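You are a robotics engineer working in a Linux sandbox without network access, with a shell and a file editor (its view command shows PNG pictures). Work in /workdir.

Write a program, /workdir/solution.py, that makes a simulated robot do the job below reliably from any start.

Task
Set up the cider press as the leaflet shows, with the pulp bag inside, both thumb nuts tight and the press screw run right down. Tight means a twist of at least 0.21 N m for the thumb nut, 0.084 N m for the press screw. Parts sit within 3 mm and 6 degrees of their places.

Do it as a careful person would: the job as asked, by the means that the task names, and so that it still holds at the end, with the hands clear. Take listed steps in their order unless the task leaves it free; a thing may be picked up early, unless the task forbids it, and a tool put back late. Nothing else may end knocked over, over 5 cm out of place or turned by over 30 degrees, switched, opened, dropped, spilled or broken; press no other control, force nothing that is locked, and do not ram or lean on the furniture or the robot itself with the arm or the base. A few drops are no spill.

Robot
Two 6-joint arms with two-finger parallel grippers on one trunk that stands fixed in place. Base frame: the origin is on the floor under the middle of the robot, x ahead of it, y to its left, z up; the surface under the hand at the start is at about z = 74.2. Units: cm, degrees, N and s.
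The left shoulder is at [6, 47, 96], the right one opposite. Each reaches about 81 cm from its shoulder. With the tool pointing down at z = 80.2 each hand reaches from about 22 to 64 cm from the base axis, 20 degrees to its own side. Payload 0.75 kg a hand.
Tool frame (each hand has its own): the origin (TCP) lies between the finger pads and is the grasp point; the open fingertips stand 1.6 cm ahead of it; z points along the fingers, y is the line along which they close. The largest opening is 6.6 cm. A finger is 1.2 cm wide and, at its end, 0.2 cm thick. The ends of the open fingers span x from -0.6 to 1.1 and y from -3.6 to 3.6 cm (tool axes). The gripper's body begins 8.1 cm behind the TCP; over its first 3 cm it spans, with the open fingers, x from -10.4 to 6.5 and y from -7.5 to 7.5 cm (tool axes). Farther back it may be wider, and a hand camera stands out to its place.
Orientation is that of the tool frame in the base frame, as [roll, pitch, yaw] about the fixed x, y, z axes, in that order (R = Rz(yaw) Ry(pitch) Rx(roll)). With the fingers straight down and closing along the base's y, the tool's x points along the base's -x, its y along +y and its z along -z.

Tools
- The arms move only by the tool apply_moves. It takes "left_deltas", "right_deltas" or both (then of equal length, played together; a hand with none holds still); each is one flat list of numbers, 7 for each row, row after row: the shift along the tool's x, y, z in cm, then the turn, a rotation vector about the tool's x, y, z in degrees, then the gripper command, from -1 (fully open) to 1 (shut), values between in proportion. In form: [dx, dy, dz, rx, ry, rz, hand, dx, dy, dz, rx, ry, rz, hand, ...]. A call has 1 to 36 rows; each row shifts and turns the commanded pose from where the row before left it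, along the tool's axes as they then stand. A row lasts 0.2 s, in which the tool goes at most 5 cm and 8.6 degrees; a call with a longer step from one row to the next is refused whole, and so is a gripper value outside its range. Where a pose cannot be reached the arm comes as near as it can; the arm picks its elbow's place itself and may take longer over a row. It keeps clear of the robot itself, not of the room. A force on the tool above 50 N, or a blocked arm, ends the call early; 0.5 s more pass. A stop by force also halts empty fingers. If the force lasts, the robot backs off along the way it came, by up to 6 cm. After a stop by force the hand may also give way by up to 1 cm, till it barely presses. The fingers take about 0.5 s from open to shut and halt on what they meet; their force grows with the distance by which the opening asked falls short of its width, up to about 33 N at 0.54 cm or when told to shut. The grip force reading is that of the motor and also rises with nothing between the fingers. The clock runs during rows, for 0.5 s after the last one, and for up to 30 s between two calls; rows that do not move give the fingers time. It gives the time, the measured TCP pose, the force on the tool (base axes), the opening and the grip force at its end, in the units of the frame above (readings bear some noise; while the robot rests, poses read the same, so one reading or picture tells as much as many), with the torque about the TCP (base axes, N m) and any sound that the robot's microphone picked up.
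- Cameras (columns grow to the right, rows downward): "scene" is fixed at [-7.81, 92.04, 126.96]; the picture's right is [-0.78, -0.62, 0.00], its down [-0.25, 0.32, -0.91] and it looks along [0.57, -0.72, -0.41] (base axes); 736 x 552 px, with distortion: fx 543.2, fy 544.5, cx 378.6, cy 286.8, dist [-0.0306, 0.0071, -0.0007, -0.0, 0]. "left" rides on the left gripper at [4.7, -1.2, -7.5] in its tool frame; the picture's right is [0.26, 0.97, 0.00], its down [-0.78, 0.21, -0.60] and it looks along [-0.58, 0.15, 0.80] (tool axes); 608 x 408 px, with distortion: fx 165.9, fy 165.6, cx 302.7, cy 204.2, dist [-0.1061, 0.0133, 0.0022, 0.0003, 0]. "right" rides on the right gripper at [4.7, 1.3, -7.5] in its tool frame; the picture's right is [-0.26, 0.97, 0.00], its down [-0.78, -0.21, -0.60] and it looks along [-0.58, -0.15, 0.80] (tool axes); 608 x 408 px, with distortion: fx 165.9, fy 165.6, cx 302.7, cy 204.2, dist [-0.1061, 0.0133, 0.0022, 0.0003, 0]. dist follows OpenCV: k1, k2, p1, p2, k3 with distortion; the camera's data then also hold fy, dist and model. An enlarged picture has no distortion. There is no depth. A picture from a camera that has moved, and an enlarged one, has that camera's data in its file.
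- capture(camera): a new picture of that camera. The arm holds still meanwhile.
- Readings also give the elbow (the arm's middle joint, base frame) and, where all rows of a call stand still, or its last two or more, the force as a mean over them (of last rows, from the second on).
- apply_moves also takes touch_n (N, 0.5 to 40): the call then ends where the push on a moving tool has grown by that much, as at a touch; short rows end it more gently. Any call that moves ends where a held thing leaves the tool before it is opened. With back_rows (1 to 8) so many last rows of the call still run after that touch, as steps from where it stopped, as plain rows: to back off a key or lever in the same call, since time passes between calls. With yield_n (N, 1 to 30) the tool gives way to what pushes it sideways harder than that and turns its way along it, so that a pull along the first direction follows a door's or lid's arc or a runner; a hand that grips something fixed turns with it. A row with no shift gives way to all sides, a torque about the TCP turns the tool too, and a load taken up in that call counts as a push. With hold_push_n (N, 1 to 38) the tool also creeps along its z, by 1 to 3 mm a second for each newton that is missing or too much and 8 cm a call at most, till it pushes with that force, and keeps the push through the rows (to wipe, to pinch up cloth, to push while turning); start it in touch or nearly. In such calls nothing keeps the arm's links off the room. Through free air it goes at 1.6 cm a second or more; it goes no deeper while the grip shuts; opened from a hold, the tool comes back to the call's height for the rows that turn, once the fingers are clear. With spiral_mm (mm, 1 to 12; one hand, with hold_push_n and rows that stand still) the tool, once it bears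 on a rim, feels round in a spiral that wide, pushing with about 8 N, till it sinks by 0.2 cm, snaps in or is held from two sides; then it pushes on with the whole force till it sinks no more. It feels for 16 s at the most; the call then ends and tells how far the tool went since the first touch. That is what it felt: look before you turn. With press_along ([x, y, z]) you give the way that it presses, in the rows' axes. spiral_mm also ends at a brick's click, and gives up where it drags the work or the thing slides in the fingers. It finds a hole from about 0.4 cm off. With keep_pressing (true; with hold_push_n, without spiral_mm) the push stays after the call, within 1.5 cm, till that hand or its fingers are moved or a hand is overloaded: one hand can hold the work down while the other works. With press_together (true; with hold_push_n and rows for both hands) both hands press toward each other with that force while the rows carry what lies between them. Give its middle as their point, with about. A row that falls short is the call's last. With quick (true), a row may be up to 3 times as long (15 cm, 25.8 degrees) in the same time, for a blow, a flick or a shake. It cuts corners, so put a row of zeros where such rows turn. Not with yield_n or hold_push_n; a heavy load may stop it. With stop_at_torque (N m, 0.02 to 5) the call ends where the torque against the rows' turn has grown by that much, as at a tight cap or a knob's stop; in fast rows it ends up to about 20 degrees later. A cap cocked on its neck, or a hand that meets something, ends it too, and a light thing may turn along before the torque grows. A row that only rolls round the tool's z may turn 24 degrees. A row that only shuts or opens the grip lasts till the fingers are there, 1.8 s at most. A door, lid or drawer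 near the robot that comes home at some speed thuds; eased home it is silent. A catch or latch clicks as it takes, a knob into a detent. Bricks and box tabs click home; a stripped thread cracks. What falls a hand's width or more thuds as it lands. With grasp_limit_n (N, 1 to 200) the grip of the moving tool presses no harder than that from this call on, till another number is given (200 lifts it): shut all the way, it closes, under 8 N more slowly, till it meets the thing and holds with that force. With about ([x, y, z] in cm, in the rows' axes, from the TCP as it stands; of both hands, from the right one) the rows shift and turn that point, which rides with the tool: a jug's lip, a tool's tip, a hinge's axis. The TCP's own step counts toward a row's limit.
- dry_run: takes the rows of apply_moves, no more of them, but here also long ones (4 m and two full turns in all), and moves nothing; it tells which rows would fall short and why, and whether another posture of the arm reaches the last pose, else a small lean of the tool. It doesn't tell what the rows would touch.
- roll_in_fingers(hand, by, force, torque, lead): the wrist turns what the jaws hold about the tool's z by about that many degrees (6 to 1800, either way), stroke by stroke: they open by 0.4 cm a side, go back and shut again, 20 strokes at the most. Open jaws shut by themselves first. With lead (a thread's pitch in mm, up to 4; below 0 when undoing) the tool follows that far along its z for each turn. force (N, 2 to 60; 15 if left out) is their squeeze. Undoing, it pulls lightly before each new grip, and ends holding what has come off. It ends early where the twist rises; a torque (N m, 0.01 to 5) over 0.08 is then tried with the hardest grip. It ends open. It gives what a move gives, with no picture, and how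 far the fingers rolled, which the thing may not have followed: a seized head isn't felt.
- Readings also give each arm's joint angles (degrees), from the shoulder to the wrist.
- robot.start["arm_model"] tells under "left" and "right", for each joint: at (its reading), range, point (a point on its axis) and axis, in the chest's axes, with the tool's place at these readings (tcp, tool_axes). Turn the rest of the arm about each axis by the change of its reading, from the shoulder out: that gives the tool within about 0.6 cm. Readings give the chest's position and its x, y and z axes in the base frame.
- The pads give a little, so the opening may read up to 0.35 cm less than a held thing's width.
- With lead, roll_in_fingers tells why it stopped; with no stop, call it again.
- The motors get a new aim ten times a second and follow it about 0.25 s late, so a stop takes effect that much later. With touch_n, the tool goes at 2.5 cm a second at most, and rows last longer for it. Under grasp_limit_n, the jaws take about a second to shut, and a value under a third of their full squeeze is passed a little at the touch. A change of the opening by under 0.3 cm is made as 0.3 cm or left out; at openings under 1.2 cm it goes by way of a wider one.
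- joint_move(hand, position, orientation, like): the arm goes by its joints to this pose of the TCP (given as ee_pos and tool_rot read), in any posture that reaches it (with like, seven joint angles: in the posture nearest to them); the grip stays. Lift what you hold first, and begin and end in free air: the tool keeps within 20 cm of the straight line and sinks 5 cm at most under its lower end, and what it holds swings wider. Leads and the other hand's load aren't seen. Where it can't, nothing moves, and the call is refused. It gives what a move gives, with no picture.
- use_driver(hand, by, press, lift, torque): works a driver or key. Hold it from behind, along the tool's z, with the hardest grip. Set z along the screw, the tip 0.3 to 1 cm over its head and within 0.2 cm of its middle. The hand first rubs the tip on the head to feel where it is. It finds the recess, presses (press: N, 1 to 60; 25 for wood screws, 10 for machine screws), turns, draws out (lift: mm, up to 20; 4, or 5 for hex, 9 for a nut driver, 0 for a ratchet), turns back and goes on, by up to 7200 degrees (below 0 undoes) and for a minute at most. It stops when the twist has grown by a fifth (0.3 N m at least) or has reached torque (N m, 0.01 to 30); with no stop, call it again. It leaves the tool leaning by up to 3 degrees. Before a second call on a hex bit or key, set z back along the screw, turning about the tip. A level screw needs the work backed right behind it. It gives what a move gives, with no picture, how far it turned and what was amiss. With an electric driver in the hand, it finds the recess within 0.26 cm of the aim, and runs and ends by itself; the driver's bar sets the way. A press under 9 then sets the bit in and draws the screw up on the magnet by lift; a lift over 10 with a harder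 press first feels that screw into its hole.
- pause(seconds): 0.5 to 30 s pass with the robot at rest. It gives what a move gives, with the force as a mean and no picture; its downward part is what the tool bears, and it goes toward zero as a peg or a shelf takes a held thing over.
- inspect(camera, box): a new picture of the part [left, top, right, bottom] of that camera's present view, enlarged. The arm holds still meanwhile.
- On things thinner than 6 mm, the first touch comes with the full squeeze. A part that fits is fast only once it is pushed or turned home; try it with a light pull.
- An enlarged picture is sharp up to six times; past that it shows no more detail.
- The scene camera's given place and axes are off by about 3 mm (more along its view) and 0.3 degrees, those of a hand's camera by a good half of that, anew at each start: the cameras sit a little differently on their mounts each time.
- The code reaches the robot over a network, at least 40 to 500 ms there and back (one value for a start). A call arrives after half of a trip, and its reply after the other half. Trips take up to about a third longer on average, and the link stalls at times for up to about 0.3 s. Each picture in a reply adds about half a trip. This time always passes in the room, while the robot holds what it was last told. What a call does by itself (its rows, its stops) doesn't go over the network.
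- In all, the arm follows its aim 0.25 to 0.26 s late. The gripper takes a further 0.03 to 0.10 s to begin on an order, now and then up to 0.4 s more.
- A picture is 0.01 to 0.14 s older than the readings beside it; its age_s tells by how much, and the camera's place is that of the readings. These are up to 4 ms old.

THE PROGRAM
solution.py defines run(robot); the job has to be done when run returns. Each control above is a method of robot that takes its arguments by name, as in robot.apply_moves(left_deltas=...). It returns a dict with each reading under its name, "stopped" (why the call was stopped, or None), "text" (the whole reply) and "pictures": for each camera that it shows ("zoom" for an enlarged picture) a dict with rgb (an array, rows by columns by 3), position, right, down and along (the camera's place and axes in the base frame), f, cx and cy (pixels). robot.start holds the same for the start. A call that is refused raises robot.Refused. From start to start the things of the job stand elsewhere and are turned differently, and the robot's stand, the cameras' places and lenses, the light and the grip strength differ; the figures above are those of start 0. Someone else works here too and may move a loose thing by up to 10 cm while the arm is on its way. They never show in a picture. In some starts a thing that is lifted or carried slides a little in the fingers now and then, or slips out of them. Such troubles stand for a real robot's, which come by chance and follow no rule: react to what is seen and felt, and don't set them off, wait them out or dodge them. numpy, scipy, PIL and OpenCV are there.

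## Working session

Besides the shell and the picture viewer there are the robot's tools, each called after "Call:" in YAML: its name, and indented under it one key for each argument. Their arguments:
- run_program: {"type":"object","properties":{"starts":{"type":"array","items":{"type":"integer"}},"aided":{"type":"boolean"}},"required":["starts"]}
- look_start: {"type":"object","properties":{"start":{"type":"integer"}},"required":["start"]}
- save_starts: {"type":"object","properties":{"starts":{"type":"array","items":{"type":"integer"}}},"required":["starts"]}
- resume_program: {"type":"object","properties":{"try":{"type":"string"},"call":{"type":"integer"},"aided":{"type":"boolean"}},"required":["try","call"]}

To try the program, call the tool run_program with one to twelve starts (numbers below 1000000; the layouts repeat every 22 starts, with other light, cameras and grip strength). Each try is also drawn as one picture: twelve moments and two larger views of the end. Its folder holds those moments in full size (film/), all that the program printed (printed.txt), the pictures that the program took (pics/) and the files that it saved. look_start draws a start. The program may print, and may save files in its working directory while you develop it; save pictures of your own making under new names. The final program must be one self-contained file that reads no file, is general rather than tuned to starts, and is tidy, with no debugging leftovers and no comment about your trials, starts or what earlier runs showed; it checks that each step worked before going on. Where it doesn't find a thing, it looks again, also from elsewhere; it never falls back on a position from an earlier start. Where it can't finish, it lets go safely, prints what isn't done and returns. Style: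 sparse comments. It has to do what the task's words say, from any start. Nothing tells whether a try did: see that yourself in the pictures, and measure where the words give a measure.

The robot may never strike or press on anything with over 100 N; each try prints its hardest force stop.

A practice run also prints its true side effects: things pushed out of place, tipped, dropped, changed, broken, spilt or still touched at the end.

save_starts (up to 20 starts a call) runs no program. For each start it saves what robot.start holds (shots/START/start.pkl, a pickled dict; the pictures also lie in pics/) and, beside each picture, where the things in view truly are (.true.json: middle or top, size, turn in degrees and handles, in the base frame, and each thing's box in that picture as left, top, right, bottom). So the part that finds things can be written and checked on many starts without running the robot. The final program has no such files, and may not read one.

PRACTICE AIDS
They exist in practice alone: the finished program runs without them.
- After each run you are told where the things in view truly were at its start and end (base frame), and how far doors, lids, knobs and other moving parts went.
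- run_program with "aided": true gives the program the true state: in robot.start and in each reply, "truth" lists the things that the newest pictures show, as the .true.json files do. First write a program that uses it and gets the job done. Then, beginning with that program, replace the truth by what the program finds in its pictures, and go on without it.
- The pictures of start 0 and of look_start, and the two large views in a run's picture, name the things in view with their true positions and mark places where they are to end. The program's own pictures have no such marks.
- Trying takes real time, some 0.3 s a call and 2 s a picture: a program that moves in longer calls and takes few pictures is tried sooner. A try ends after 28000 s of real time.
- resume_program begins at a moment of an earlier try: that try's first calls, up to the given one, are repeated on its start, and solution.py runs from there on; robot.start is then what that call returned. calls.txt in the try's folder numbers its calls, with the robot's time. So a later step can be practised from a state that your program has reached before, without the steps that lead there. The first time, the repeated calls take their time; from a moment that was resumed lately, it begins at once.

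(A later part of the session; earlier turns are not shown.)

```bash
cd /workdir && cat dev/lg.sh; ls runs/032_start95 | head -50; grep -n "" runs/032_start95/log.txt | sed -n '/ plate/,$p' | tail -90 | cut -c1-220
```

```text
#!/bin/bash
# lg.sh run from-pattern [grep -v pattern] [width]
sed -n "/$2/,\$p" /workdir/runs/$1/log.txt | grep '^#' | sed 's/dq .* F/F/; s/array//g; s/  */ /g; s/\[ /[/g; s/ \]/]/g; s/\([0-9]\.[0-9][0-9][0-9]\)[0-9]*/\1/g; s/; the commanded pose is now the measured one//; s/Traceback.*//' | grep -v "${3:-^$}" | cut -c1-${4:-230}
calls.txt
cp_0034_cal.pkl
cp_0089_kit.pkl
cp_0193_tow.pkl
cp_0232_s0.pkl
cp_0269_s1.pkl
cp_0316_s2.pkl
cp_0356_s3.pkl
cp_0399_s4.pkl
cp_0437_s5.pkl
cp_0478_s6.pkl
cp_0520_s7.pkl
cp_0563_s8.pkl
cp_0612_s9.pkl
cp_0692_hoop.pkl
cp_0723_bag.pkl
cp_0746_plate.pkl
cp_1032_fail.pkl
film
film.png
id_0088_holder.pkl
id_0832_base.pkl
id_0863_base.pkl
id_0898_base.pkl
id_0928_beam.pkl
id_0969_base.pkl
id_0997_beam.pkl
id_1003_beam.pkl
log.txt
mh_0820.pkl
mh_0822.pkl
mh_0858.pkl
mh_0889.pkl
mh_0955.pkl
mh_0958.pkl
mh_1029.pkl
mh_1032.pkl
moves.pkl
ob
pics
printed.txt
replies.txt
solution.py
sv_0051.pkl
sv_0850.pkl
sv_0881.pkl
sv_0916.pkl
sv_0987.pkl
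2167:#1002 t1801 mv l 22 [ 40.64  28.75 111.62] err [ 0.11  0.34 -0.18] dq [ 61.83   6.57  -6.92 -64.34   1.81 139.1 ] qerr [ 0.66  0.17  0.28 -0.31  0.15  0.46] F [ 4. -2.  1.] 
2168:#1003 t1801 guesses [0.85, 0.85, 0.83, 0.82, 0.79, 0.77, -0.03, -0.03, -0.08, -0.08, -0.09, -0.1]
2169:#1003 t1801 trial beam [ 24.88  34.78 106.89] [ 0.04 -0.01  1.  ] [[0.0, 0.0, 0.21, 0.0], [0.0, 0.0, 0.0, 0.0]]
2170:#1003 t1801      trial 
2171:#1003 t1801 score 0.5403508771929825 -0.2455935087806524
2172:#1003 t1801 trial beam [32.66 21.27 90.08] [0. 0. 1.] [[0.14, 0.22, 0.13, 0.14], [0.1, 0.12, 0.1, 0.09]]
2173:#1003 t1801      trial  TE[-4.27 -7.04  1.52] tilt 11/0
2174:#1003 t1801 score 0.7815063250680959 -0.8822518314637782
2175:#1003 t1801 trial beam [36.97 28.07 88.81] [0.15 0.13 0.98] [[0.88, 0.94, 0.98, 0.86], [0.7, 0.73, 0.74, 0.7]]
2176:#1003 t1801      trial  TE[ 0.07 -0.25  0.25] tilt 11/12
2177:#1003 t1801 score 2.850337597167175 0.7688633449867229
2178:#1003 t1801 trial beam [37.  28.1 88.8] [0.16 0.02 0.99] [[0.71, 0.61, 0.73, 0.83], [0.6, 0.69, 0.77, 0.69]]
2179:#1003 t1801      trial  TE[ 0.1  -0.24  0.24] tilt 11/9
2180:#1003 t1801 score 2.457581781476574 0.7995151310250307
2181:#1003 t1801 trial beam [36.92 28.16 88.2 ] [ 0.11  0.21 -0.97] [[0.76, 0.46, 0.27, 0.82], [0.61, 0.62, 0.7, 0.61]]
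2182:#1003 t1801      trial  TE[ 0.02 -0.09 -0.43] tilt 11/166
2183:#1003 t1801 score 1.6615914009748152 0.6027690534836647
2184:#1003 t1801 trial beam [36.85 27.95 88.47] [ 0.13 -0.14 -0.98] [[0.89, 0.63, 0.58, 0.9], [0.66, 0.66, 0.7, 0.68]]
2185:#1003 t1801      trial  TE[-0.05 -0.32 -0.17] tilt 11/169
2186:#1003 t1801 score 2.083283472920171 0.6683017000069633
2187:#1003 t1801 trial beam [36.91 28.05 88.79] [0.15 0.13 0.98] [[0.9, 0.94, 0.99, 0.86], [0.71, 0.75, 0.73, 0.69]]
2188:#1003 t1801      trial  TE[ 0.   -0.28  0.23] tilt 11/12
2189:#1003 t1801 score 2.857964109767117 0.7692432340517626
2190:#1003 t1801 trial beam [37.21 27.99 88.55] [0.14 0.13 0.98] [[0.77, 0.78, 0.92, 0.84], [0.72, 0.76, 0.76, 0.69]]
2191:#1003 t1801      trial  TE[ 0.31 -0.34 -0.01] tilt 11/11
2192:#1003 t1801 score 2.699154369795009 0.773508603936729
2193:#1003 t1801 trial beam [39.9  30.21 74.74] [0. 0. 1.] [[0.32, 0.2, 0.07, 0.32], [0.76, 0.0, 0.0, 0.76]]
2194:#1003 t1801      trial 
2195:#1003 t1801 score 0.7747501908160495 -0.28427802248449535
2196:#1003 t1801 trial beam [46.23 34.21 74.74] [0. 0. 1.] [[0.3, 0.31, 0.0, 0.3], [0.0, 0.7, 0.0, 0.0]]
2197:#1003 t1801      trial 
2198:#1003 t1801 score 0.7683229245558373 -0.41846198827596864
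2199:#1003 t1801 trial beam [51.23 21.55 74.74] [0. 0. 1.] [[0.26, 0.05, 0.2, 0.26], [0.0, 0.0, 0.38, 0.0]]
2200:#1003 t1801      trial 
2201:#1003 t1801 score 0.6553487158279379 -0.5464882461590733
2202:#1003 t1801 search beam 2.857964109767117 [36.91 28.05 88.79] [0.15 0.13 0.98]
2203:#1003 t1801 found beam  TE[ 0.   -0.28  0.23] tilt 11/12
2204:#1003 t1801 fetch beam left -1.3234126443796357 False
2205:#1003 t1801 pick left beam [0.   0.   0.85] tilt 11.63536624298325 cant 0.0 cost 0.0 -1.3234126443796357
2206:#1004 t1816 mv l 15 [36.87 28.43 94.91] err [-0.33 -0.32  0.14] dq [-12.6   -1.97  30.05  22.47 -29.3  -80.9 ] qerr [-0.44 -0.36  0.25 -0.45  0.1  -0.1 ] F [ 1. -0.  0.] 
2207:#1005 t1816   ob 792 l f191 beam 1.00 [ 0.08 -0.03 -0.07  0.92 -0.24 -0.15] TE[ 0.08 -0.32  0.17] tilt 11/11
2208:#1006 t1818 mv l 5 [37.32 28.48 92.38] err [ 0.11  0.07 -0.13] dq [-0.54  2.34  1.56  1.17 -3.81 -0.42] qerr [ 0.11  0.44 -0.32  0.12  0.25  0.04] F [-0. -0.  1.] 
2209:#1006 t1818 close_in [-0.12 -0.14 -0.47] [-0.23 -0.28  0.02]
2210:#1007 t1819 mv l 3 [37.26 28.26 91.69] err [ 0.07 -0.08 -0.23] dq [-0.23  0.07  0.86 -0.19 -1.3   0.03] qerr [-0.16  0.34 -0.02  0.14 -0.35 -0.44] F [1. 0. 2.] 
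2211:#1007 t1819 close_in [-0.07  0.08  0.23] [-0.2   0.05 -0.26]
2212:#1008 t1819   ob 793 l f182 beam 0.98 [ 0.03 -0.03 -0.03 -0.37 -0.11  0.04] TE[ 0.1  -0.34  0.14] tilt 11/11
2213:#1009 t1821 mv l 4 [37.19 28.13 90.35] err [0.   0.01 0.04] dq [-0.04  1.04  1.54 -0.65 -2.83  0.85] qerr [ 0.03 -0.01 -0.07 -0.02  0.13  0.37] F [ 0. -1.  1.] 
2214:#1009 t1821 close_in [-0.02 -0.09 -0.64] [ 0.07 -0.02  0.34]
2215:#1010 t1822 mv l 3 [37.15 28.04 89.78] err [-0.02 -0.01  0.07] dq [-0.15  0.58  0.53 -0.07 -1.16 -0.29] qerr [-0.04 -0.12  0.01  0.04  0.05 -0.33] F [0. 0. 1.] 
2216:#1010 t1822 close_in [ 0.02  0.01 -0.07] [-0.05  0.05 -0.26]
2217:#1011 t1823 grip beam 2.78 2.807043941208552
2218:#1012 t1825 mv l 6 [37.07 28.15 93.08] err [-0.1   0.1  -0.18] dq [ 0.03 -2.9  -3.29  0.37  6.1  -1.07] qerr [-0.08  0.07  0.27  0.31 -0.09 -0.06] F [ 1.  0. -5.] 
2219:#1012 t1825 goal beam -1.350068416465552
2220:#1013 t1828 mv l 13 [32.63 21.3  95.68] err [ 0.04 -0.01 -0.07] dq [-17.44  -5.29   0.8    8.81  -2.8   24.47] qerr [-0.01  0.11  0.    0.1  -0.1  -0.2 ] F [ 3. -3. -2.] 
2221:#1014 t1828   ob 794 l f176 beam 0.98 [ 0.   -0.1  -0.05 -1.67  0.63 -0.44] TE[ 0.03 -0.36  0.14] tilt 1/2 base 0.63 [ 0.16  0.12 -0.26  0.1  -0.1  -0.22] TE[ 0.07 -0.27 -0.28] tilt 0/0
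2222:#1015 t1830 mv l 3 [32.67 21.4  95.17] err [ 0.   -0.01 -0.11] dq [-0.74  0.67  0.04  1.76 -0.02 -1.39] qerr [ 0.04  0.07  0.12 -0.11 -0.21  0.1 ] F [ 0.  0. -2.] 
2223:#1015 t1830 close_in [ 0.    0.01 -0.49] [ 0.09 -0.06  0.02]
2224:#1016 t1832 mv l 3 [32.65 21.31 94.7 ] err [-0.01 -0.11  0.02] dq [-0.05  0.31  0.58  0.12 -0.88 -0.13] qerr [-0.07  0.14 -0.23 -0.12  0.16  0.04] F [-0.  0. -2.] 
2225:#1016 t1832 close_in [ 0.02  0.11 -0.02] [ 0.03 -0.13  0.07]
2226:#1017 t1832   ob 795 l f175 beam 0.98 [-0.01 -0.01 -0.   -0.17  0.26  0.  ] TE[ 0.08 -0.4   0.08] tilt 1/0 base 0.47 [-0.04  0.05 -0.02  0.02  0.05  1.67] TE[ 0.06 -0.24 -0.29] tilt 0/0
2227:#1018 t1834 mv l 3 [32.6  21.52 94.54] err [-0.05  0.07 -0.04] dq [-0.06 -0.14  0.36  0.32 -0.36 -1.95] qerr [-0.12 -0.09  0.2   0.29 -0.06 -0.04] F [ 2. -2. -4.] 
2228:#1018 t1834 close_in [ 0.04 -0.08 -0.56] [-0.24  0.15  0.18]
2229:#1019 t1835 mv l 3 [32.55 21.42 94.07] err [-0.11 -0.03  0.09] dq [ 0.12  0.5   0.48 -0.28 -1.04  0.01] qerr [-0.16 -0.24  0.13  0.02 -0.03 -0.22] F [-0. -0.  1.] 
2230:#1019 t1835 close_in [ 0.1   0.04 -0.08] [ 0.08  0.11 -0.06]
2231:#1020 t1836 mv l 2 [32.79 21.34 94.03] err [ 0.14 -0.11  0.05] dq [ 0.16  0.23 -0.14 -0.02  0.03  0.23] qerr [ 0.13  0.04 -0.17 -0.22 -0.26  0.26] F [-3.  2. -2.] 
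2232:#1020 t1836 close_in [-0.14  0.13 -0.05] [0.41 0.13 0.05]
2233:#1021 t1838 mv l 2 [32.72 21.35 93.95] err [ 0.07 -0.1  -0.03] dq [-0.13 -0.04  0.17  0.22  0.26 -0.26] qerr [-0.09  0.08 -0.04  0.11 -0.28 -0.28] F [-0. -1. -1.] 
2234:#1021 t1838 close_in [-0.08  0.1   0.03] [ 0.1   0.25 -0.15]
2235:#1022 t1839 mv l 2 [32.68 21.37 93.99] err [ 0.03 -0.08  0.01] dq [ 0.09 -0.08  0.04 -0.11  0.28  0.28] qerr [-0.01 -0.05  0.04 -0.11 -0.29  0.07] F [ 5. -5. -5.] 
2236:#1022 t1839 close_in [-0.04  0.09 -0.01] [0.28 0.15 0.05]
2237:#1023 t1840 mv l 2 [32.68 21.37 94.05] err [ 0.03 -0.08  0.07] dq [ 0.01  0.05 -0.04  0.1   0.29 -0.07] qerr [ 0.06 -0.15  0.05 -0.22 -0.29  0.08] F [ 5. -5. -5.] 
2238:#1023 t1840 close_in [-0.03  0.09 -0.07] [ 0.42  0.13 -0.06]
2239:#1024 t1841 mv l 2 [32.67 21.37 94.05] err [ 0.02 -0.08  0.07] dq [-0.06  0.15 -0.05  0.22  0.29 -0.07] qerr [-0.07 -0.12  0.    0.   -0.2  -0.04] F [ 5. -5. -1.] 
2240:#1024 t1841 close_in [-0.03  0.09 -0.07] [0.22 0.23 0.04]
2241:#1025 t1843 mv l 6 [32.75 21.35 93.03] err [ 0.1  -0.1   0.35] dq [ 0.06  1.09  1.4   0.03 -2.17 -0.05] qerr [ 0.02 -0.22 -0.45 -0.06  0.35  0.21] F [ 1. -3.  3.] 
2242:#1025 t1843 lower beam 0 2.0665808909150485 2.6146294150316587 [-0.1   0.1   0.    0.25  0.19  0.15] [ 1.4 -3.   3.4]
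2243:#1026 t1844   ! apply_moves stopped in row 5 (left hand): the force on the tool changed by as much as was asked; the commanded pose now lies on the row's line, as far along as the tool got
2244:#1026 t1844 mv l 6 [32.72 21.38 92.74] err [ 0.07 -0.07  1.18] dq [-0.03  1.12  1.57  0.09 -2.38 -0.29] qerr [ 0.02 -0.85 -1.32 -0.07  2.06  0.18] F [-1.  1.  6.] stopped in row 5 (left hand): the force on the tool 
2245:#1027 t1847 mv l 7 [32.81 21.29 92.44] err [ 0.16 -0.16  1.88] dq [-0.02  1.73  2.26  0.1  -3.87 -0.25] qerr [-0.02 -2.06 -1.18  0.02  1.79  0.24] F [-12.  12.  43.] 
2246:#1027 t1847 seated beam 1.4789708281005716 [-0.16  0.16  0.    0.96  1.07  0.21] [-11.7  12.4  43.1]
2247:#1028 t1849 mv l 5 [32.04 22.01 93.16] err [-0.61  0.55 -1.52] dq [ 0.04 -1.17 -3.08 -0.13  5.7   0.05] qerr [ 0.09  1.21  1.58 -0.25 -0.26 -0.31] F [ -2.   2. -30.] 
2248:#1029 t1849   ob 796 l f175 beam 0.70 [-0.07  0.14  0.37 -0.33 -1.48  0.29] TE[ 0.04 -0.34  0.16] tilt 5/1 base 0.33 [ 0. -0. -0.  0.  0.  0.] TE[ 0.68 -1.47 -0.99] tilt 2/0
2249:#1029 t1849 MISHAP Trouble('the base is not where it was') mount:2331>lower:1847>look:1810>check_hold:1784 
2250:#1030 t1851   ! apply_moves stopped in row 5 (left hand): the arm was blocked; the commanded pose is now the measured one
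2251:#1030 t1851 mv l 10 [31.51 25.6  92.51] err [  5.5   -9.4  -15.36] dq [ 14.74 -30.6    3.34  -1.9   24.14 -38.2 ] qerr [-10.65  31.16  -2.04   1.4  -18.46  28.42] F [ -0.  -1. -15.] stopped in row 5 (left hand): the
2252:#1031 t1853 mv l 9 [32.04 25.23 98.6 ] err [ 0.14  0.03 -2.85] dq [ -0.05  -3.95 -12.78  -0.04  16.73   0.27] qerr [ 0.13  3.93  1.07  0.07 -0.88 -0.22] F [  4.  -3. -31.] 
2253:#1032 t1855   ! apply_moves stopped in row 4 (left hand): the arm was blocked; the commanded pose is now the measured one
2254:#1032 t1855 mv l 8 [31.35 27.81 96.13] err [  5.35  -7.19 -11.75] dq [ 10.56 -31.15  13.74  -1.43   2.62 -28.42] qerr [-7.81 32.05 -8.94  1.49 -3.17 18.7 ] F [  0.  -0. -26.] stopped in row 4 (left hand): the arm wa
2255:#1032 t1855 MISHAP Trouble('the left arm was stopped') recover:2489>free_hands:2477>park:1336>travel:1331 best 0.0; start [32. 25. 99.] plate 6.2/13.3 room 31 [-35.   8. 101.  -3.  92. -12.]; end [ 26.  35. 108.] pl
2256:#1032 t1855 STAGE beam False cpu 273
```

```bash
cd /workdir && sed -n 245,415p src/i_hands.py
```

```text
            return moved(goal() @ twist @ inv(part.local()), height * UP + aside)

        def sink(height, aside=0, **options):
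            arm.glide(hand(height, aside), 0.5, free=False, **options)
            return (at(part.pose(), foot) - at(goal() @ twist, foot))[2]

        def look(doubt):
            self.base.doubt(doubt * JOGGED)
            self.check_hold(arm, part, marks, np.r_[part.body(), part.body(goal())])

        for _ in range(3):
            hold = inv(part.local())
            merit, twist = self.best_turn(arm, part, goal(), hold, arm.held + 0.8, depth + 1.5, self.belief.arms, roll, 5 * bool(roll))
            log("goal", part.name, merit)
            if merit < -14:
                raise Trouble(f"the {part.name} sits badly in the {arm.side} hand")
            self.travel(arm, arm.within(hand(depth + 2.0)))
            look(1)
            if norm(gap(hold, inv(part.local()))[3:]) < 8:
                break
        mouth, stuck = depth - 0.45 if depth else np.inf, False
        for attempt, aside in enumerate([0, 0, *circle(0.16, 4), *circle(0.3, 4) @ rz(45)]):
            self.close_in(arm, hand(depth + 1.1, aside), at(part.local(), foot), 0.3)
            look(0)
            self.close_in(arm, hand(depth + 0.4, aside), at(part.local(), foot), 0.08)
            short = sink(max(depth - 0.9, -push), aside)
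            log("lower", part.name, attempt, short, depth, gap(arm.pose(), hand(short)), arm.force)
            if short < mouth:
                if short > 1.2:
                    short = sink(0.6, touch_n=12)
                if short < 1.8 and depth > 0.9 - push:
                    short = sink(-push)
                log("seated", part.name, short, gap(arm.pose(), hand(short)), arm.force)
                if short < 0.6 or stuck:
                    return short
                stuck = True
            arm.glide(hand(depth + 1.1), 1.0)
            if rim and not attempt:
                aside = rim * arm.pose()[:3, 1]
                self.close_in(arm, hand(depth + 0.4, aside), at(part.local(), foot), 0.15)
                mouth = sink(depth - 0.9, aside) - 0.2
                log("rim", mouth + 0.2, arm.force)
                arm.glide(hand(depth + 1.1, aside), 1.0)
            elif rim and attempt < 4:
                mouth += 0.03
            look(1)
        raise Trouble(f"the {part.name} does not go in")

    def set_down(self, arm, part, spot):
        """Lays the part on the table; by touch, if it does not show in the hand. A spot where that fails is shunned."""
        goal, sure = moved(spot, self.table * UP), part.resting(spot)
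        self.shunned.append(part.body(goal))
        try:
            self.check_hold(arm, part)
            self.lower(arm, part, lambda: goal, 0, push=0.25)
        except Unseen:
            G, sure = inv(part.local()), False
            T = goal @ self.best_turn(arm, part, goal, G, arm.opening + 0.8)[1] @ G
            self.travel(arm, arm.within(moved(T, 9 * UP)))
            arm.glide(T, 0.5, free=False, touch_n=15)
        self.shunned.pop()
        self.let_go(arm, part, None, ON_TABLE)
        self.lay(part, spot)
        part.known = sure
        if sure:
            self.sight(arm, part, JOGGED)
        else:
            self.find_again(part)

    def apart(self, H, G):
        """The room between two hands that hold a part at H and G."""
        P = at(inv(H) @ G, self.left.shape(4))
        return min(solid.distance(P).min() + (solid not in BODY) for solid in BODY + OPEN_FINGERS)

    def passing(self, part):
        """The grips from which the left hand can take the part over."""
        holds = [like @ grip.pose(self.scale) for like in part.likes() for grip in GRIPS[part.name]]
        return [grip for grip in self.handles(part) if any(self.apart(grip.hold(self.scale), G) > 1.5 for G in holds)]

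    def fits(self, part, grip):
        """Whether the grip touches the part with the pads alone."""
        return part.distance(at(grip.pose(self.scale), self.left.shape(grip.opening(self.scale) - 0.8)), np.eye(4)) > 0

    def handles(self, part):
        return [grip for grip in HANDLES[part.name] if grip in GRIPS[part.name] or self.fits(part, grip)]

    def usable(self, arm, part):
        return [grip for grip in self.handles(part) if self.rate(arm, part, part.pose(), grip) > -6]

    def improvised(self, arm, part):
        """Grips for a part that lies awkwardly: the best of many random ones, and of small changes to those."""
        pinches, found = PINCHES[part.name], []
        draws = [(pinches[k % len(pinches)], RANDOM.uniform(-1, 1, 7)) for k in range(3000 // len(part.likes()) + 150)]
        for spread in (0.25, 0.15, 0.2, 0.1, 0.1, 0):
            for pinch, u in draws:
                grip = pinch_grip(pinch, u)
                if self.fits(part, grip):
                    found.append((self.rate(arm, part, part.pose(), grip) - grip.cost, grip, pinch, u))
            found = sorted((choice for choice in found if choice[0] > -100), key=lambda choice: -choice[0])
            if not found or found[0][0] > -4:
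                break
            sigma = spread * np.r_[2, 2, 2, 0.3, 1, 1, 0]
            draws = [(pinch, np.clip(RANDOM.normal(u, sigma), -1, 1)) for _, _, pinch, u in found[:8] * 10]
        log("improvised", arm.side, [round(float(f[0]), 1) for f in found[:5]], len(found))
        return [grip for score, grip, _, _ in found if score > max(min(found[0][0] - 2, -6), -12)]

    def meeting(self, part):
        """Where both hands have room to hold the part that is in the right one, its like turn and the left's grip."""
        left, right = self.left, self.right
        holds = [(min(self.apart(inv(part.local() @ like), grip.pose(self.scale)) - 2, 0), like, grip)
                 for grip in GRIPS[part.name] for like in part.likes()]
        edge, choices, best = self.inland(), [], (-30, None)
        for room, like, grip in sorted(holds, key=lambda hold: -hold[0])[:4]:
            H, G = inv(part.local() @ like), grip.pose(self.scale)
            for lean, x, y, way in product((0, 15, 30, 50, 70, 90), (25, 30, 35), (-3, 3), (75, 100)):
                R = rz(way) @ turn([0, lean, 0]) @ rz(-heading(H[:3, 2]))
                T = frame(R, [x, y, self.table + 30] - R @ G[:3, 3])
                spare = min(room, left.spare(T @ G @ shift(z=-6)) - 4, right.spare(T @ H @ shift(z=-7)))
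                swing = angle(part.pose()[:3, :3] @ like[:3, 2], T[:3, 2])
                choices.append((10 * spare - swing / 30 + 0.2 * min(edge[cells(T[:3, 3])] - 12, 0), T, like, grip, H, G))
        for merit, T, like, grip, H, G in sorted(choices, key=lambda choice: -choice[0]):
            if merit > best[0]:
                merit += self.merit(right, T @ H, [left]) + self.merit(left, T @ G, [right, part])
                best = max(best, (merit, (T, like, grip)), key=lambda choice: choice[0])
        if best[1] is None:
            raise Trouble(f"the {part.name} cannot be handed over")
        return best[1]

    def hand_over(self, part):
        """The right hand holds the part at a place between the arms, and the left grips it there."""
        left, right = self.left, self.right
        place, like, grip = self.meeting(part)
        part.relabel(like)
        G, left.grip = grip.pose(self.scale), 1 - grip.opening(self.scale) / 3.3
        self.park(left, 16 if part.name in ("stave", "screw") else 35)
        self.travel(right, place @ inv(part.local()))
        self.travel(left, part.pose() @ G @ shift(z=-5.5))
        part.doubt(IN_HAND * 1.7)
        for back in (2.6, 0):
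            self.check_hold(left, part)
            T = part.pose() @ G @ shift(z=-back)
            self.close_in(left, T, tolerance=0.3 if back else 0.12, way=UP if T[2, 2] < -0.8 else -T[:3, 2])
        self.attach(left, part, grip)
        right.fingers(right.held + 2.2)
        right.glide(right.pose() @ shift(z=-7))
        self.travel(right, max((moved(right.pose(), [0, -10, z]) for z in (0, 4, 8)), key=lambda T: min(self.clearance(right, T), 3)))

    def places(self, part, lie, user, reach, barred):
        """Turns and shifts that take the part, lying thus, to free places within this much of the user's reach."""
        others = np.concatenate([p.body() for p in self.belief.known if p is not part] + self.shunned[-2:])
        room = np.minimum(np.minimum(distances(others) - 2.2, barred - 2.5), self.inland() - 2) - 2 * (not part.resting(lie))
        grid, away, choices, found = np.mgrid[24:70, -55:65, 0:1].reshape(3, -1).T, distances(part.body()), [], []
        spare = np.array([user.stretch(p + (self.table + 3) * UP) for p in grid])
        for a in range(0, 360, 360 if lie[2, 2] ** 2 > 0.999 and not part.period else 30):
            T = frame(rz(heading(part.pose()[:3, 0]) + a))
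            T = moved(T, -flat(part.body(T @ lie).mean(0)))
            under = cells(grid[:, None] + part.body(T @ lie))
            least = room[under].min(1)
            cost = away[under].max(1) - 3 * np.minimum(least, 2.5) - 1.2 * np.minimum(spare, 4)
            good = (least >= 0) & (spare > 1 - reach) & (spare < 30)
            choices += [(c, a % 180 if lie[2, 2] > 0.999 else a, p, T) for c, p in zip(cost[good], grid[good])]
        for _, a, p, T in sorted(choices, key=lambda choice: choice[0]):
            if len(found) < 40 and all(a != b or norm(p - q) > 2.5 + len(found) // 20 * 4 for b, q in found):
                found.append((a, p))
                yield moved(T, p)

    def steepest(self, part, rest, grip):
        """The pose of the hand, as near to straight down as can be, that has this grip on the resting part."""
        return min((rest @ like @ grip.hold(self.scale) for like in part.likes()), key=lambda E: E[2, 2])

    def ways_down(self, part, rest, movers, most):
```

```bash
cd /workdir && cat src/j_job.py
```

```text
# ---------------------------------------------------------------- the job

BASKET_TOP = POCKET_FLOOR + STAVE_LENGTH + 0.23
BAG_LEVEL, PLATE_LEVEL, ENTRY = 2.6, 12.55, 0.6
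# For a seated part: the share of its edges that shows, and how far it may seem aside, proud and askew.
SEATS = {"stave": (0.7, 0.4, 0.4, 4), "hoop": (0.75, 0.17, 0.25, 2.2), "bag": (0.4, 0.8, 0.9, 6),
         "plate": (0.6, 0.17, 0.35, 4.5), "beam": (0.8, 0.3, 0.3, 2)}
NUT_TORQUE, SCREW_TORQUE = 0.21, 0.084


class Job(Hands):
    def __init__(self, robot):
        super().__init__(robot)
        self.failures, self.friction = dict.fromkeys(self.staves, 0), 0.03

    def lack(self, T):
        """Centimetres by which the left arm falls short of the work on a base at T."""
        points = [*circle(5.33, 10, RING_TOP + STAVE_LENGTH + 1), (-POST, 0, STUD_TOP + 3), (POST, 0, STUD_TOP + 3),
                  (0, 0, POST_TOP + 2.8 + SCREW_LENGTH)]
        return -min(map(self.left.stretch, at(T, np.array(points) * self.scale)))

    def make_room(self):
        """Moves the nuts out of the middle of the table and draws the base there."""
        for nut in sorted(self.nuts, key=lambda nut: -nut.point()[1]) * 2:
            move = nut.point()[1] < 32 and (self.spot_for(nut, self.left, GRIPS["nut"], distances(right_of(34)))
                                            or self.spot_for(nut, self.left, HANDLES["nut"][:3]))
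            if move:
                self.shift_part(*move)
        self.tow(self.lack)
        apart = distances(self.base.body()) - 5
        for nut in self.nuts:
            move = apart[cells(nut.point())] < 3 and self.spot_for(nut, self.left, GRIPS["nut"], apart)
            if move:
                self.shift_part(*move)

    def tap(self, point):
        """Presses on a point with the shut fingers."""
        left = self.left
        left.fingers(0)
        poses = [frame(left.aimed(point, tilt, 0, roll), point) @ shift(-0.2, 0, -1.65) for tilt in (0, 15) for roll in about(90, 30)]
        T = max(poses, key=lambda T: self.merit(left, moved(T, 2 * UP)))
        self.travel(left, moved(T, 2.5 * UP))
        self.close_in(left, moved(T, 0.8 * UP), tolerance=0.15)
        left.glide(moved(T, -2 * UP), 0.5, free=False, touch_n=12)
        log("tap", (left.pose() - T)[2, 3], left.force)
        left.glide(left.within(moved(T, 4 * UP)), 1.5)
        left.fingers(4)

    def centre(self, part, seat, beyond):
        """Draws a part to the middle of its seat, and this far on, by shutting the fingers where they would hold it there."""
        left, way = self.left, unit(flat(self.place(seat)[:3, 3] - part.point()))
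        opening = min(GRIPS[part.name][0].width * self.scale + 3, 6.6)
        holds = [frame(rz(heading(way) + a), beyond * way) @ grip.pose(self.scale) for grip in GRIPS[part.name] for a in (-90, 90)]
        G = max((G for G in holds if G[:3, 3] @ way < 1),
                key=lambda G: self.merit(left, moved(G, self.place(seat)[:3, 3]), [part, *self.staves], opening) - 3 * G[2, 2])
        left.grip = 1 - opening / 3.3
        self.travel(left, moved(G, self.place(seat)[:3, 3] + 4 * UP))
        self.sight(left, part, JOGGED)
        self.close_in(left, moved(G, self.place(seat)[:3, 3] + 2.2 * UP), tolerance=0.2)
        self.close_in(left, moved(G, self.place(seat)[:3, 3]), (0, 0, 1), 0.06)
        left.fingers(0, 10)
        left.fingers(opening)
        left.glide(left.within(moved(left.pose(), 4 * UP)), 1.5)

    def misfit(self, part, seat):
        """How far the part is beside its seat and above it, and by how many degrees it is askew."""
        T = inv(self.base.pose()) @ part.pose()
        likes = part.likes(2 * (not part.period or part is self.screw))
        d = min((gap(self.base.sized(seat), T @ like) for like in likes), key=lambda d: norm(d[3:]))
        return np.array([norm(d[:2]), abs(d[2]), norm(d[3:])])

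    def at_seat(self, part, seat):
        return part.known and part.parent not in self.belief.arms and (self.misfit(part, seat) < (1, 1.3, 11)).all()

    def measure(self, part, seat):
        """Finds how a part lies that was left at its seat; the hoop may ride on the staves."""
        left, base, left_at, loose = self.left, self.base, part.pose(), part in (self.hoop, self.plate)
        rides = ((0.3, 0.4, 4), (0.8, 0.7, 8), (1.7, 0.4, 20)) * (part is self.hoop)
        guesses = [0] + [np.r_[aside * bearing(a) + rise * UP, tilt * bearing(a + 90)]
                         for aside, rise, tilt in rides for a in range(0, 360, 45)]
        for from_afar in (False, True)[loose:]:
            part.put(base, base.sized(seat), ASKEW if loose else 1.5 * SEATED)
            if from_afar:
                self.travel(left, self.viewpoint(left, part))
            view = left.picture(base.body(), 5) if loose else left.picture(part.body(), 30)
            share = self.belief.best_fit(left, view, [part, base], part.slot, guesses)[part]
            likeness = Sight(left, view).likeness(left, [part])
            log("check_seat", part.name, int(from_afar), share, likeness, self.misfit(part, seat))
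            if share > SEATS[part.name][0] and likeness > 0.05:
                return
        part.known = False
        self.find_again(part, [left_at])

    def settle(self, part, seat, tops):
        """Checks the part in its seat, presses it home on the highest of its tops and centres it."""
        limits = np.array(SEATS[part.name][1:])
        for attempt in range(7):
            self.measure(part, seat)
            _, proud, askew = misfit = self.misfit(part, seat)
            if (misfit < limits * (1 + 0.25 * max(attempt - 2, 0))).all():
                if part.parent is not self.base:
                    part.put(self.base, self.base.sized(seat), SEATED)
                return
            if not self.at_seat(part, seat):
                break
            if part in (self.hoop, self.plate) and (proud < limits[1] and askew < limits[2] or askew > 6 and attempt % 2):
                self.centre(part, seat, 0.4 if askew > 6 else 0.2 * (part is self.hoop))
            else:
                self.tap(max((part.point(*top) for top in tops), key=lambda p: p[2]))
        raise Trouble(f"the {part.name} is not in its seat")

    def mount(self, part, seat, mouth, tops, marks=(), push=0.4, fall=0.0):
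        """Takes the part to its seat on the base, which it enters at the height of the mouth; it may slide the last way alone."""
        if not self.at_seat(part, seat):
            goal, depth = seat @ shift(z=fall), (mouth - seat[2, 3] - fall) * self.scale
            self.fetch(part, self.place(goal), depth + 1.5)
            self.bound = {part: [seat]}
            self.lower(self.left, part, lambda: self.place(goal), depth, [self.base, *marks], push)
            self.let_go(self.left, part, self.base, 4 * SEATED)
        self.settle(part, seat, tops)

    def fit_stave(self, pocket):
        """Takes a stray stave before those in the rack, and those from the right; one that has proved hard comes last."""
        stave = min(self.failures, key=lambda s: (s not in self.left.load() + self.right.load(), self.failures[s] // 2,
                                                  s.parent is self.rack, round(s.start[0, 3] / 2) * self.rack.pose()[1, 0]))
        try:
            self.mount(stave, pocket @ shift(z=POCKET_FLOOR), RING_TOP, [(0, 0, 0), (0, 0, STAVE_LENGTH)])
        except Trouble as trouble:
            self.failures[stave] += not isinstance(trouble, Dropped) and stave.parent is not self.base
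            raise
        del self.failures[stave]

    def tighten(self, torque):
        """Turns on by degrees with the hardest grip; tells whether the part bears the torque, with some to spare."""
        left, wanted, felt = self.left, 1.3 * torque + 0.04 + self.friction, [0]
        left.fingers(0)
        while min(felt[-2:]) < wanted and len(felt) < (30 if max(felt) > torque else 10) and left.command[5] < 171:
            left.roll(left.command[5] + np.clip((wanted - left.torque) / 0.06, 0.6, 2))
            log("probe", left.command[5] - left.q[5], left.q[5], left.torque)
            felt.append(left.torque)
        left.roll(left.q[5] + left.play[5])
        return min(felt[-2:]) >= wanted or np.median(felt[-9:]) > 1.15 * torque + 0.02 + self.friction

    def take_again(self, part, lowest):
        """Grips a part on its thread anew, with the wrist turned back."""
        left, grip = self.left, GRIPS[part.name][0]
        G, left.grip = grip.pose(self.scale), 1 - grip.opening(self.scale) / 3.3
        part.relabel(self.best_turn(left, part, part.pose(), G, grip.opening(self.scale), roll=-150)[1])
        if norm((part.pose() @ G - left.pose())[:3, 3]) > 4:
            self.travel(left, moved(part.pose() @ G, 2.5 * UP))
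        else:
            left.roll(left.joints_for(part.pose() @ G)[5])
            self.friction += 0.3 * (abs(left.torque) - self.friction)
        self.sight(left, part, JOGGED, [self.beam])
        log("height", part.local()[:3, 3] / self.scale, self.friction)
        try:
            self.close_in(left, moved(part.pose() @ G, max(lowest * self.scale - part.local()[2, 3], 0) * UP), tolerance=0.1)
            self.shut_on(left, part, grip.width)
        except Trouble:
            part.known = False
            raise
        left.glide(moved(left.pose(), -0.15 * UP), 1.0, free=False)

    def leave_on_thread(self, part, x, T):
        left, T = self.left, inv(self.base.pose()) @ T
        sigma = [0.04, 0.04, 0.2, 0.5, 0.5, 8 * (part.period > 0)]
        part.put(self.base, frame(rz(heading(T[:3, 0])), [x * self.scale, 0, T[2, 3]]), sigma)
        left.fingers(GRIPS[part.name][0].opening(self.scale))
        left.glide(left.within(moved(left.pose(), 2.4 * UP)), 1.5)

    def straighten(self, part):
        """Brings the hand in line with a part that has slid in it, under a light squeeze."""
        left, T = self.left, part.pose()
        left.fingers(0, 6)
        left.glide(min((T @ like @ GRIPS[part.name][0].pose(self.scale) for like in part.likes()), key=left.off), 1.0, free=False)
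        part.put(left, inv(left.pose()) @ T, IN_HAND)

    def stroke(self):
        """Turns the wrist to its end under a light squeeze; tells whether the part has bound on the way."""
        return self.left.roll(155, 12, stop_at_torque=0.12, grasp_limit_n=16) or self.left.torque > 0.12

    def start_nut(self, nut, seat):
        self.lower(self.left, nut, lambda: self.place(seat), ENTRY, [self.base, self.beam], 0.3, roll=-150, rim=0.9)
        if angle(self.left.pose()[:3, 2], -UP) > 3:
            self.leave_on_thread(nut, seat[0, 3], nut.pose())

    def start_screw(self, screw, seat):
        """Sets the screw's tip in the bush and turns it, until a light pull shows that the thread has caught."""
        left, tip = self.left, -SCREW_LENGTH * self.scale * UP
        for aside in [0, 0, *circle(0.25, 4)]:
            self.lower(left, screw, lambda: moved(self.place(seat), ENTRY * UP + aside), 0, [self.base, self.beam], 0.9, tip, -150)
            if angle(left.pose()[:3, 2], -UP) > 3:
                self.straighten(screw)
            if self.stroke():
                log("bound at start", left.q[5], left.torque)
                left.roll(-165, 12)
            left.fingers(0)
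            T = left.pose()
            left.glide(moved(T, UP), 0.5, free=False)
            log("tug", (left.pose() - T)[2, 3], left.force, screw.point()[2] - self.place(seat)[2, 3], left.opening)
            if (left.pose() - T)[2, 3] < 0.2 - 0.06 * left.force[2]:
                left.glide(T, 0.5, free=False)
                return self.leave_on_thread(screw, 0, screw.pose())
        raise Trouble("the screw does not catch")

    def run_down(self, part, start, x, mouth, lowest, torque):
        """Starts the part on its thread, at the height of the mouth, and turns it down until it bears the torque.

        A part that binds while it is still high is cocked, and is backed off."""
        left, base, seat = self.left, self.base, shift(x, 0, mouth - ENTRY)
        if not (part.known and part.parent not in self.belief.arms and (self.misfit(part, seat) < (0.7, 3, 8)).all()):
            self.fetch(part, self.place(seat))
            self.bound = {part: [seat @ frame(rz(a)) for a in range(0, part.period or 1, 20)]}
            self.park(self.right)
            start(part, seat)
        part.put(base, inv(base.pose()) @ part.pose(), SEATED)
        binds = 0
        for count in range(30):
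            if left.grip < 1:
                self.take_again(part, lowest)
            hold, high = inv(left.pose()) @ part.pose(), part.local()[2, 3] / self.scale > (lowest + seat[2, 3]) / 2 + 0.15
            stopped = self.stroke()
            log("stroke", part.name, count, stopped, high, left.q[5], left.torque, left.opening, left.force, left.pose()[:3, 3])
            if stopped and high and binds < 3:
                stopped, binds = False, binds + 1
                left.roll(-165, 12)
            tight = stopped and self.tighten(torque)
            self.leave_on_thread(part, x, left.pose() @ hold)
            if tight:
                self.sight(left, part, JOGGED, [self.beam])
                log("tight at", part.local()[2, 3] / self.scale - lowest)
                return
        raise Trouble(f"the {part.name} does not come tight")

    def steps(self):
        yield "finding the base", self.calibrate
        yield "finding the kit", self.find_kit
        yield "drawing the base within reach", self.make_room
        for k, pocket in enumerate(POCKETS):
            yield f"stave {k + 1}", self.fit_stave, pocket
        yield ("the hoop", self.mount, self.hoop, shift(z=BASKET_TOP - HOOP_HEIGHT), BASKET_TOP - 0.23,
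               circle(5.6, 12, HOOP_HEIGHT), (), 0.1, 1.05)
        yield "the pulp bag", self.mount, self.bag, shift(z=BAG_LEVEL), BASKET_TOP, [(0, 0, 11.87)], [self.hoop], 0.15
        yield "the plate", self.mount, self.plate, shift(z=PLATE_LEVEL), BASKET_TOP, circle(1.5, 6, PLATE_HEIGHT), [self.hoop], 0
        yield "the beam", self.mount, self.beam, shift(z=POST_TOP), STUD_TOP, circle(8, 2, BEAM_HEIGHT)
        for k, x in enumerate((POST, -POST)):
            yield f"thumb nut {k + 1}", self.run_down, self.nuts[k], self.start_nut, x, STUD_TOP, POST_TOP + BEAM_HEIGHT, NUT_TORQUE
        yield ("the press screw", self.run_down, self.screw, self.start_screw, 0, POST_TOP + 1.84 + SCREW_LENGTH,
               PLATE_LEVEL + PLATE_HEIGHT + SCREW_LENGTH, SCREW_TORQUE)
        yield "clearing the hands", self.free_hands

    def free_hands(self):
        """Lets go of what stands firm, draws both hands back and sets down what they carry."""
        arms = sorted(self.belief.arms, key=lambda arm: len(arm.load()))
        for arm in arms:
            if arm.grip == 1 and not arm.load():
                arm.fingers(arm.opening + 1.3)
        for arm in arms:
            try:
                if self.bag not in arm.load():
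                    self.park(arm)
            except Trouble:
                arm.glide(arm.within(moved(arm.pose() @ shift(z=-3), 6 * UP)), 1.5)
                self.park(arm)
        if self.back < np.inf and not self.base.known:
            self.find_again(self.base)
        for arm in arms:
            for part in arm.load():
                G = inv(part.local())
                grip = Grip(G[:3, 3] / self.scale, arm.held, lie=turn([0, 180, 0]) @ G[:3, :3].T)
                move = self.better_spot(part, {arm: [grip]})
                if move:
                    self.shift_part(*move)

    def recover(self):
        self.free_hands()
        if self.back < np.inf:
            self.travel(self.left, self.viewpoint(self.left, self.base))
            self.sight(self.left, self.base)
            for part in (self.rack, self.hoop, self.bag, self.plate, self.beam, *self.nuts, self.screw):
                if not part.known:
                    self.find_again(part)
            if self.aboard(self.base):
                self.tow(lambda T: self.lack(T) - 1)

    def persist(self, step, *arguments, tries=12):
        """Does a step, and after a mishap puts things right and begins it again; tells whether it is done."""
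        for attempt in range(tries):
            try:
                if attempt:
                    self.recover()
                step(*arguments)
                return True
            except Exception as mishap:
                log("MISHAP", mishap)
                print(f"{mishap}.")
        return False


def run(robot):
    job = Job(robot)
    steps = list(job.steps())
    while steps and job.persist(*steps[0][1:]):
        steps.pop(0)
    if steps:
        job.persist(job.free_hands, tries=1)
        print("Not done:", ", ".join(step[0] for step in steps))
    else:
        print("The press is set up.")
```

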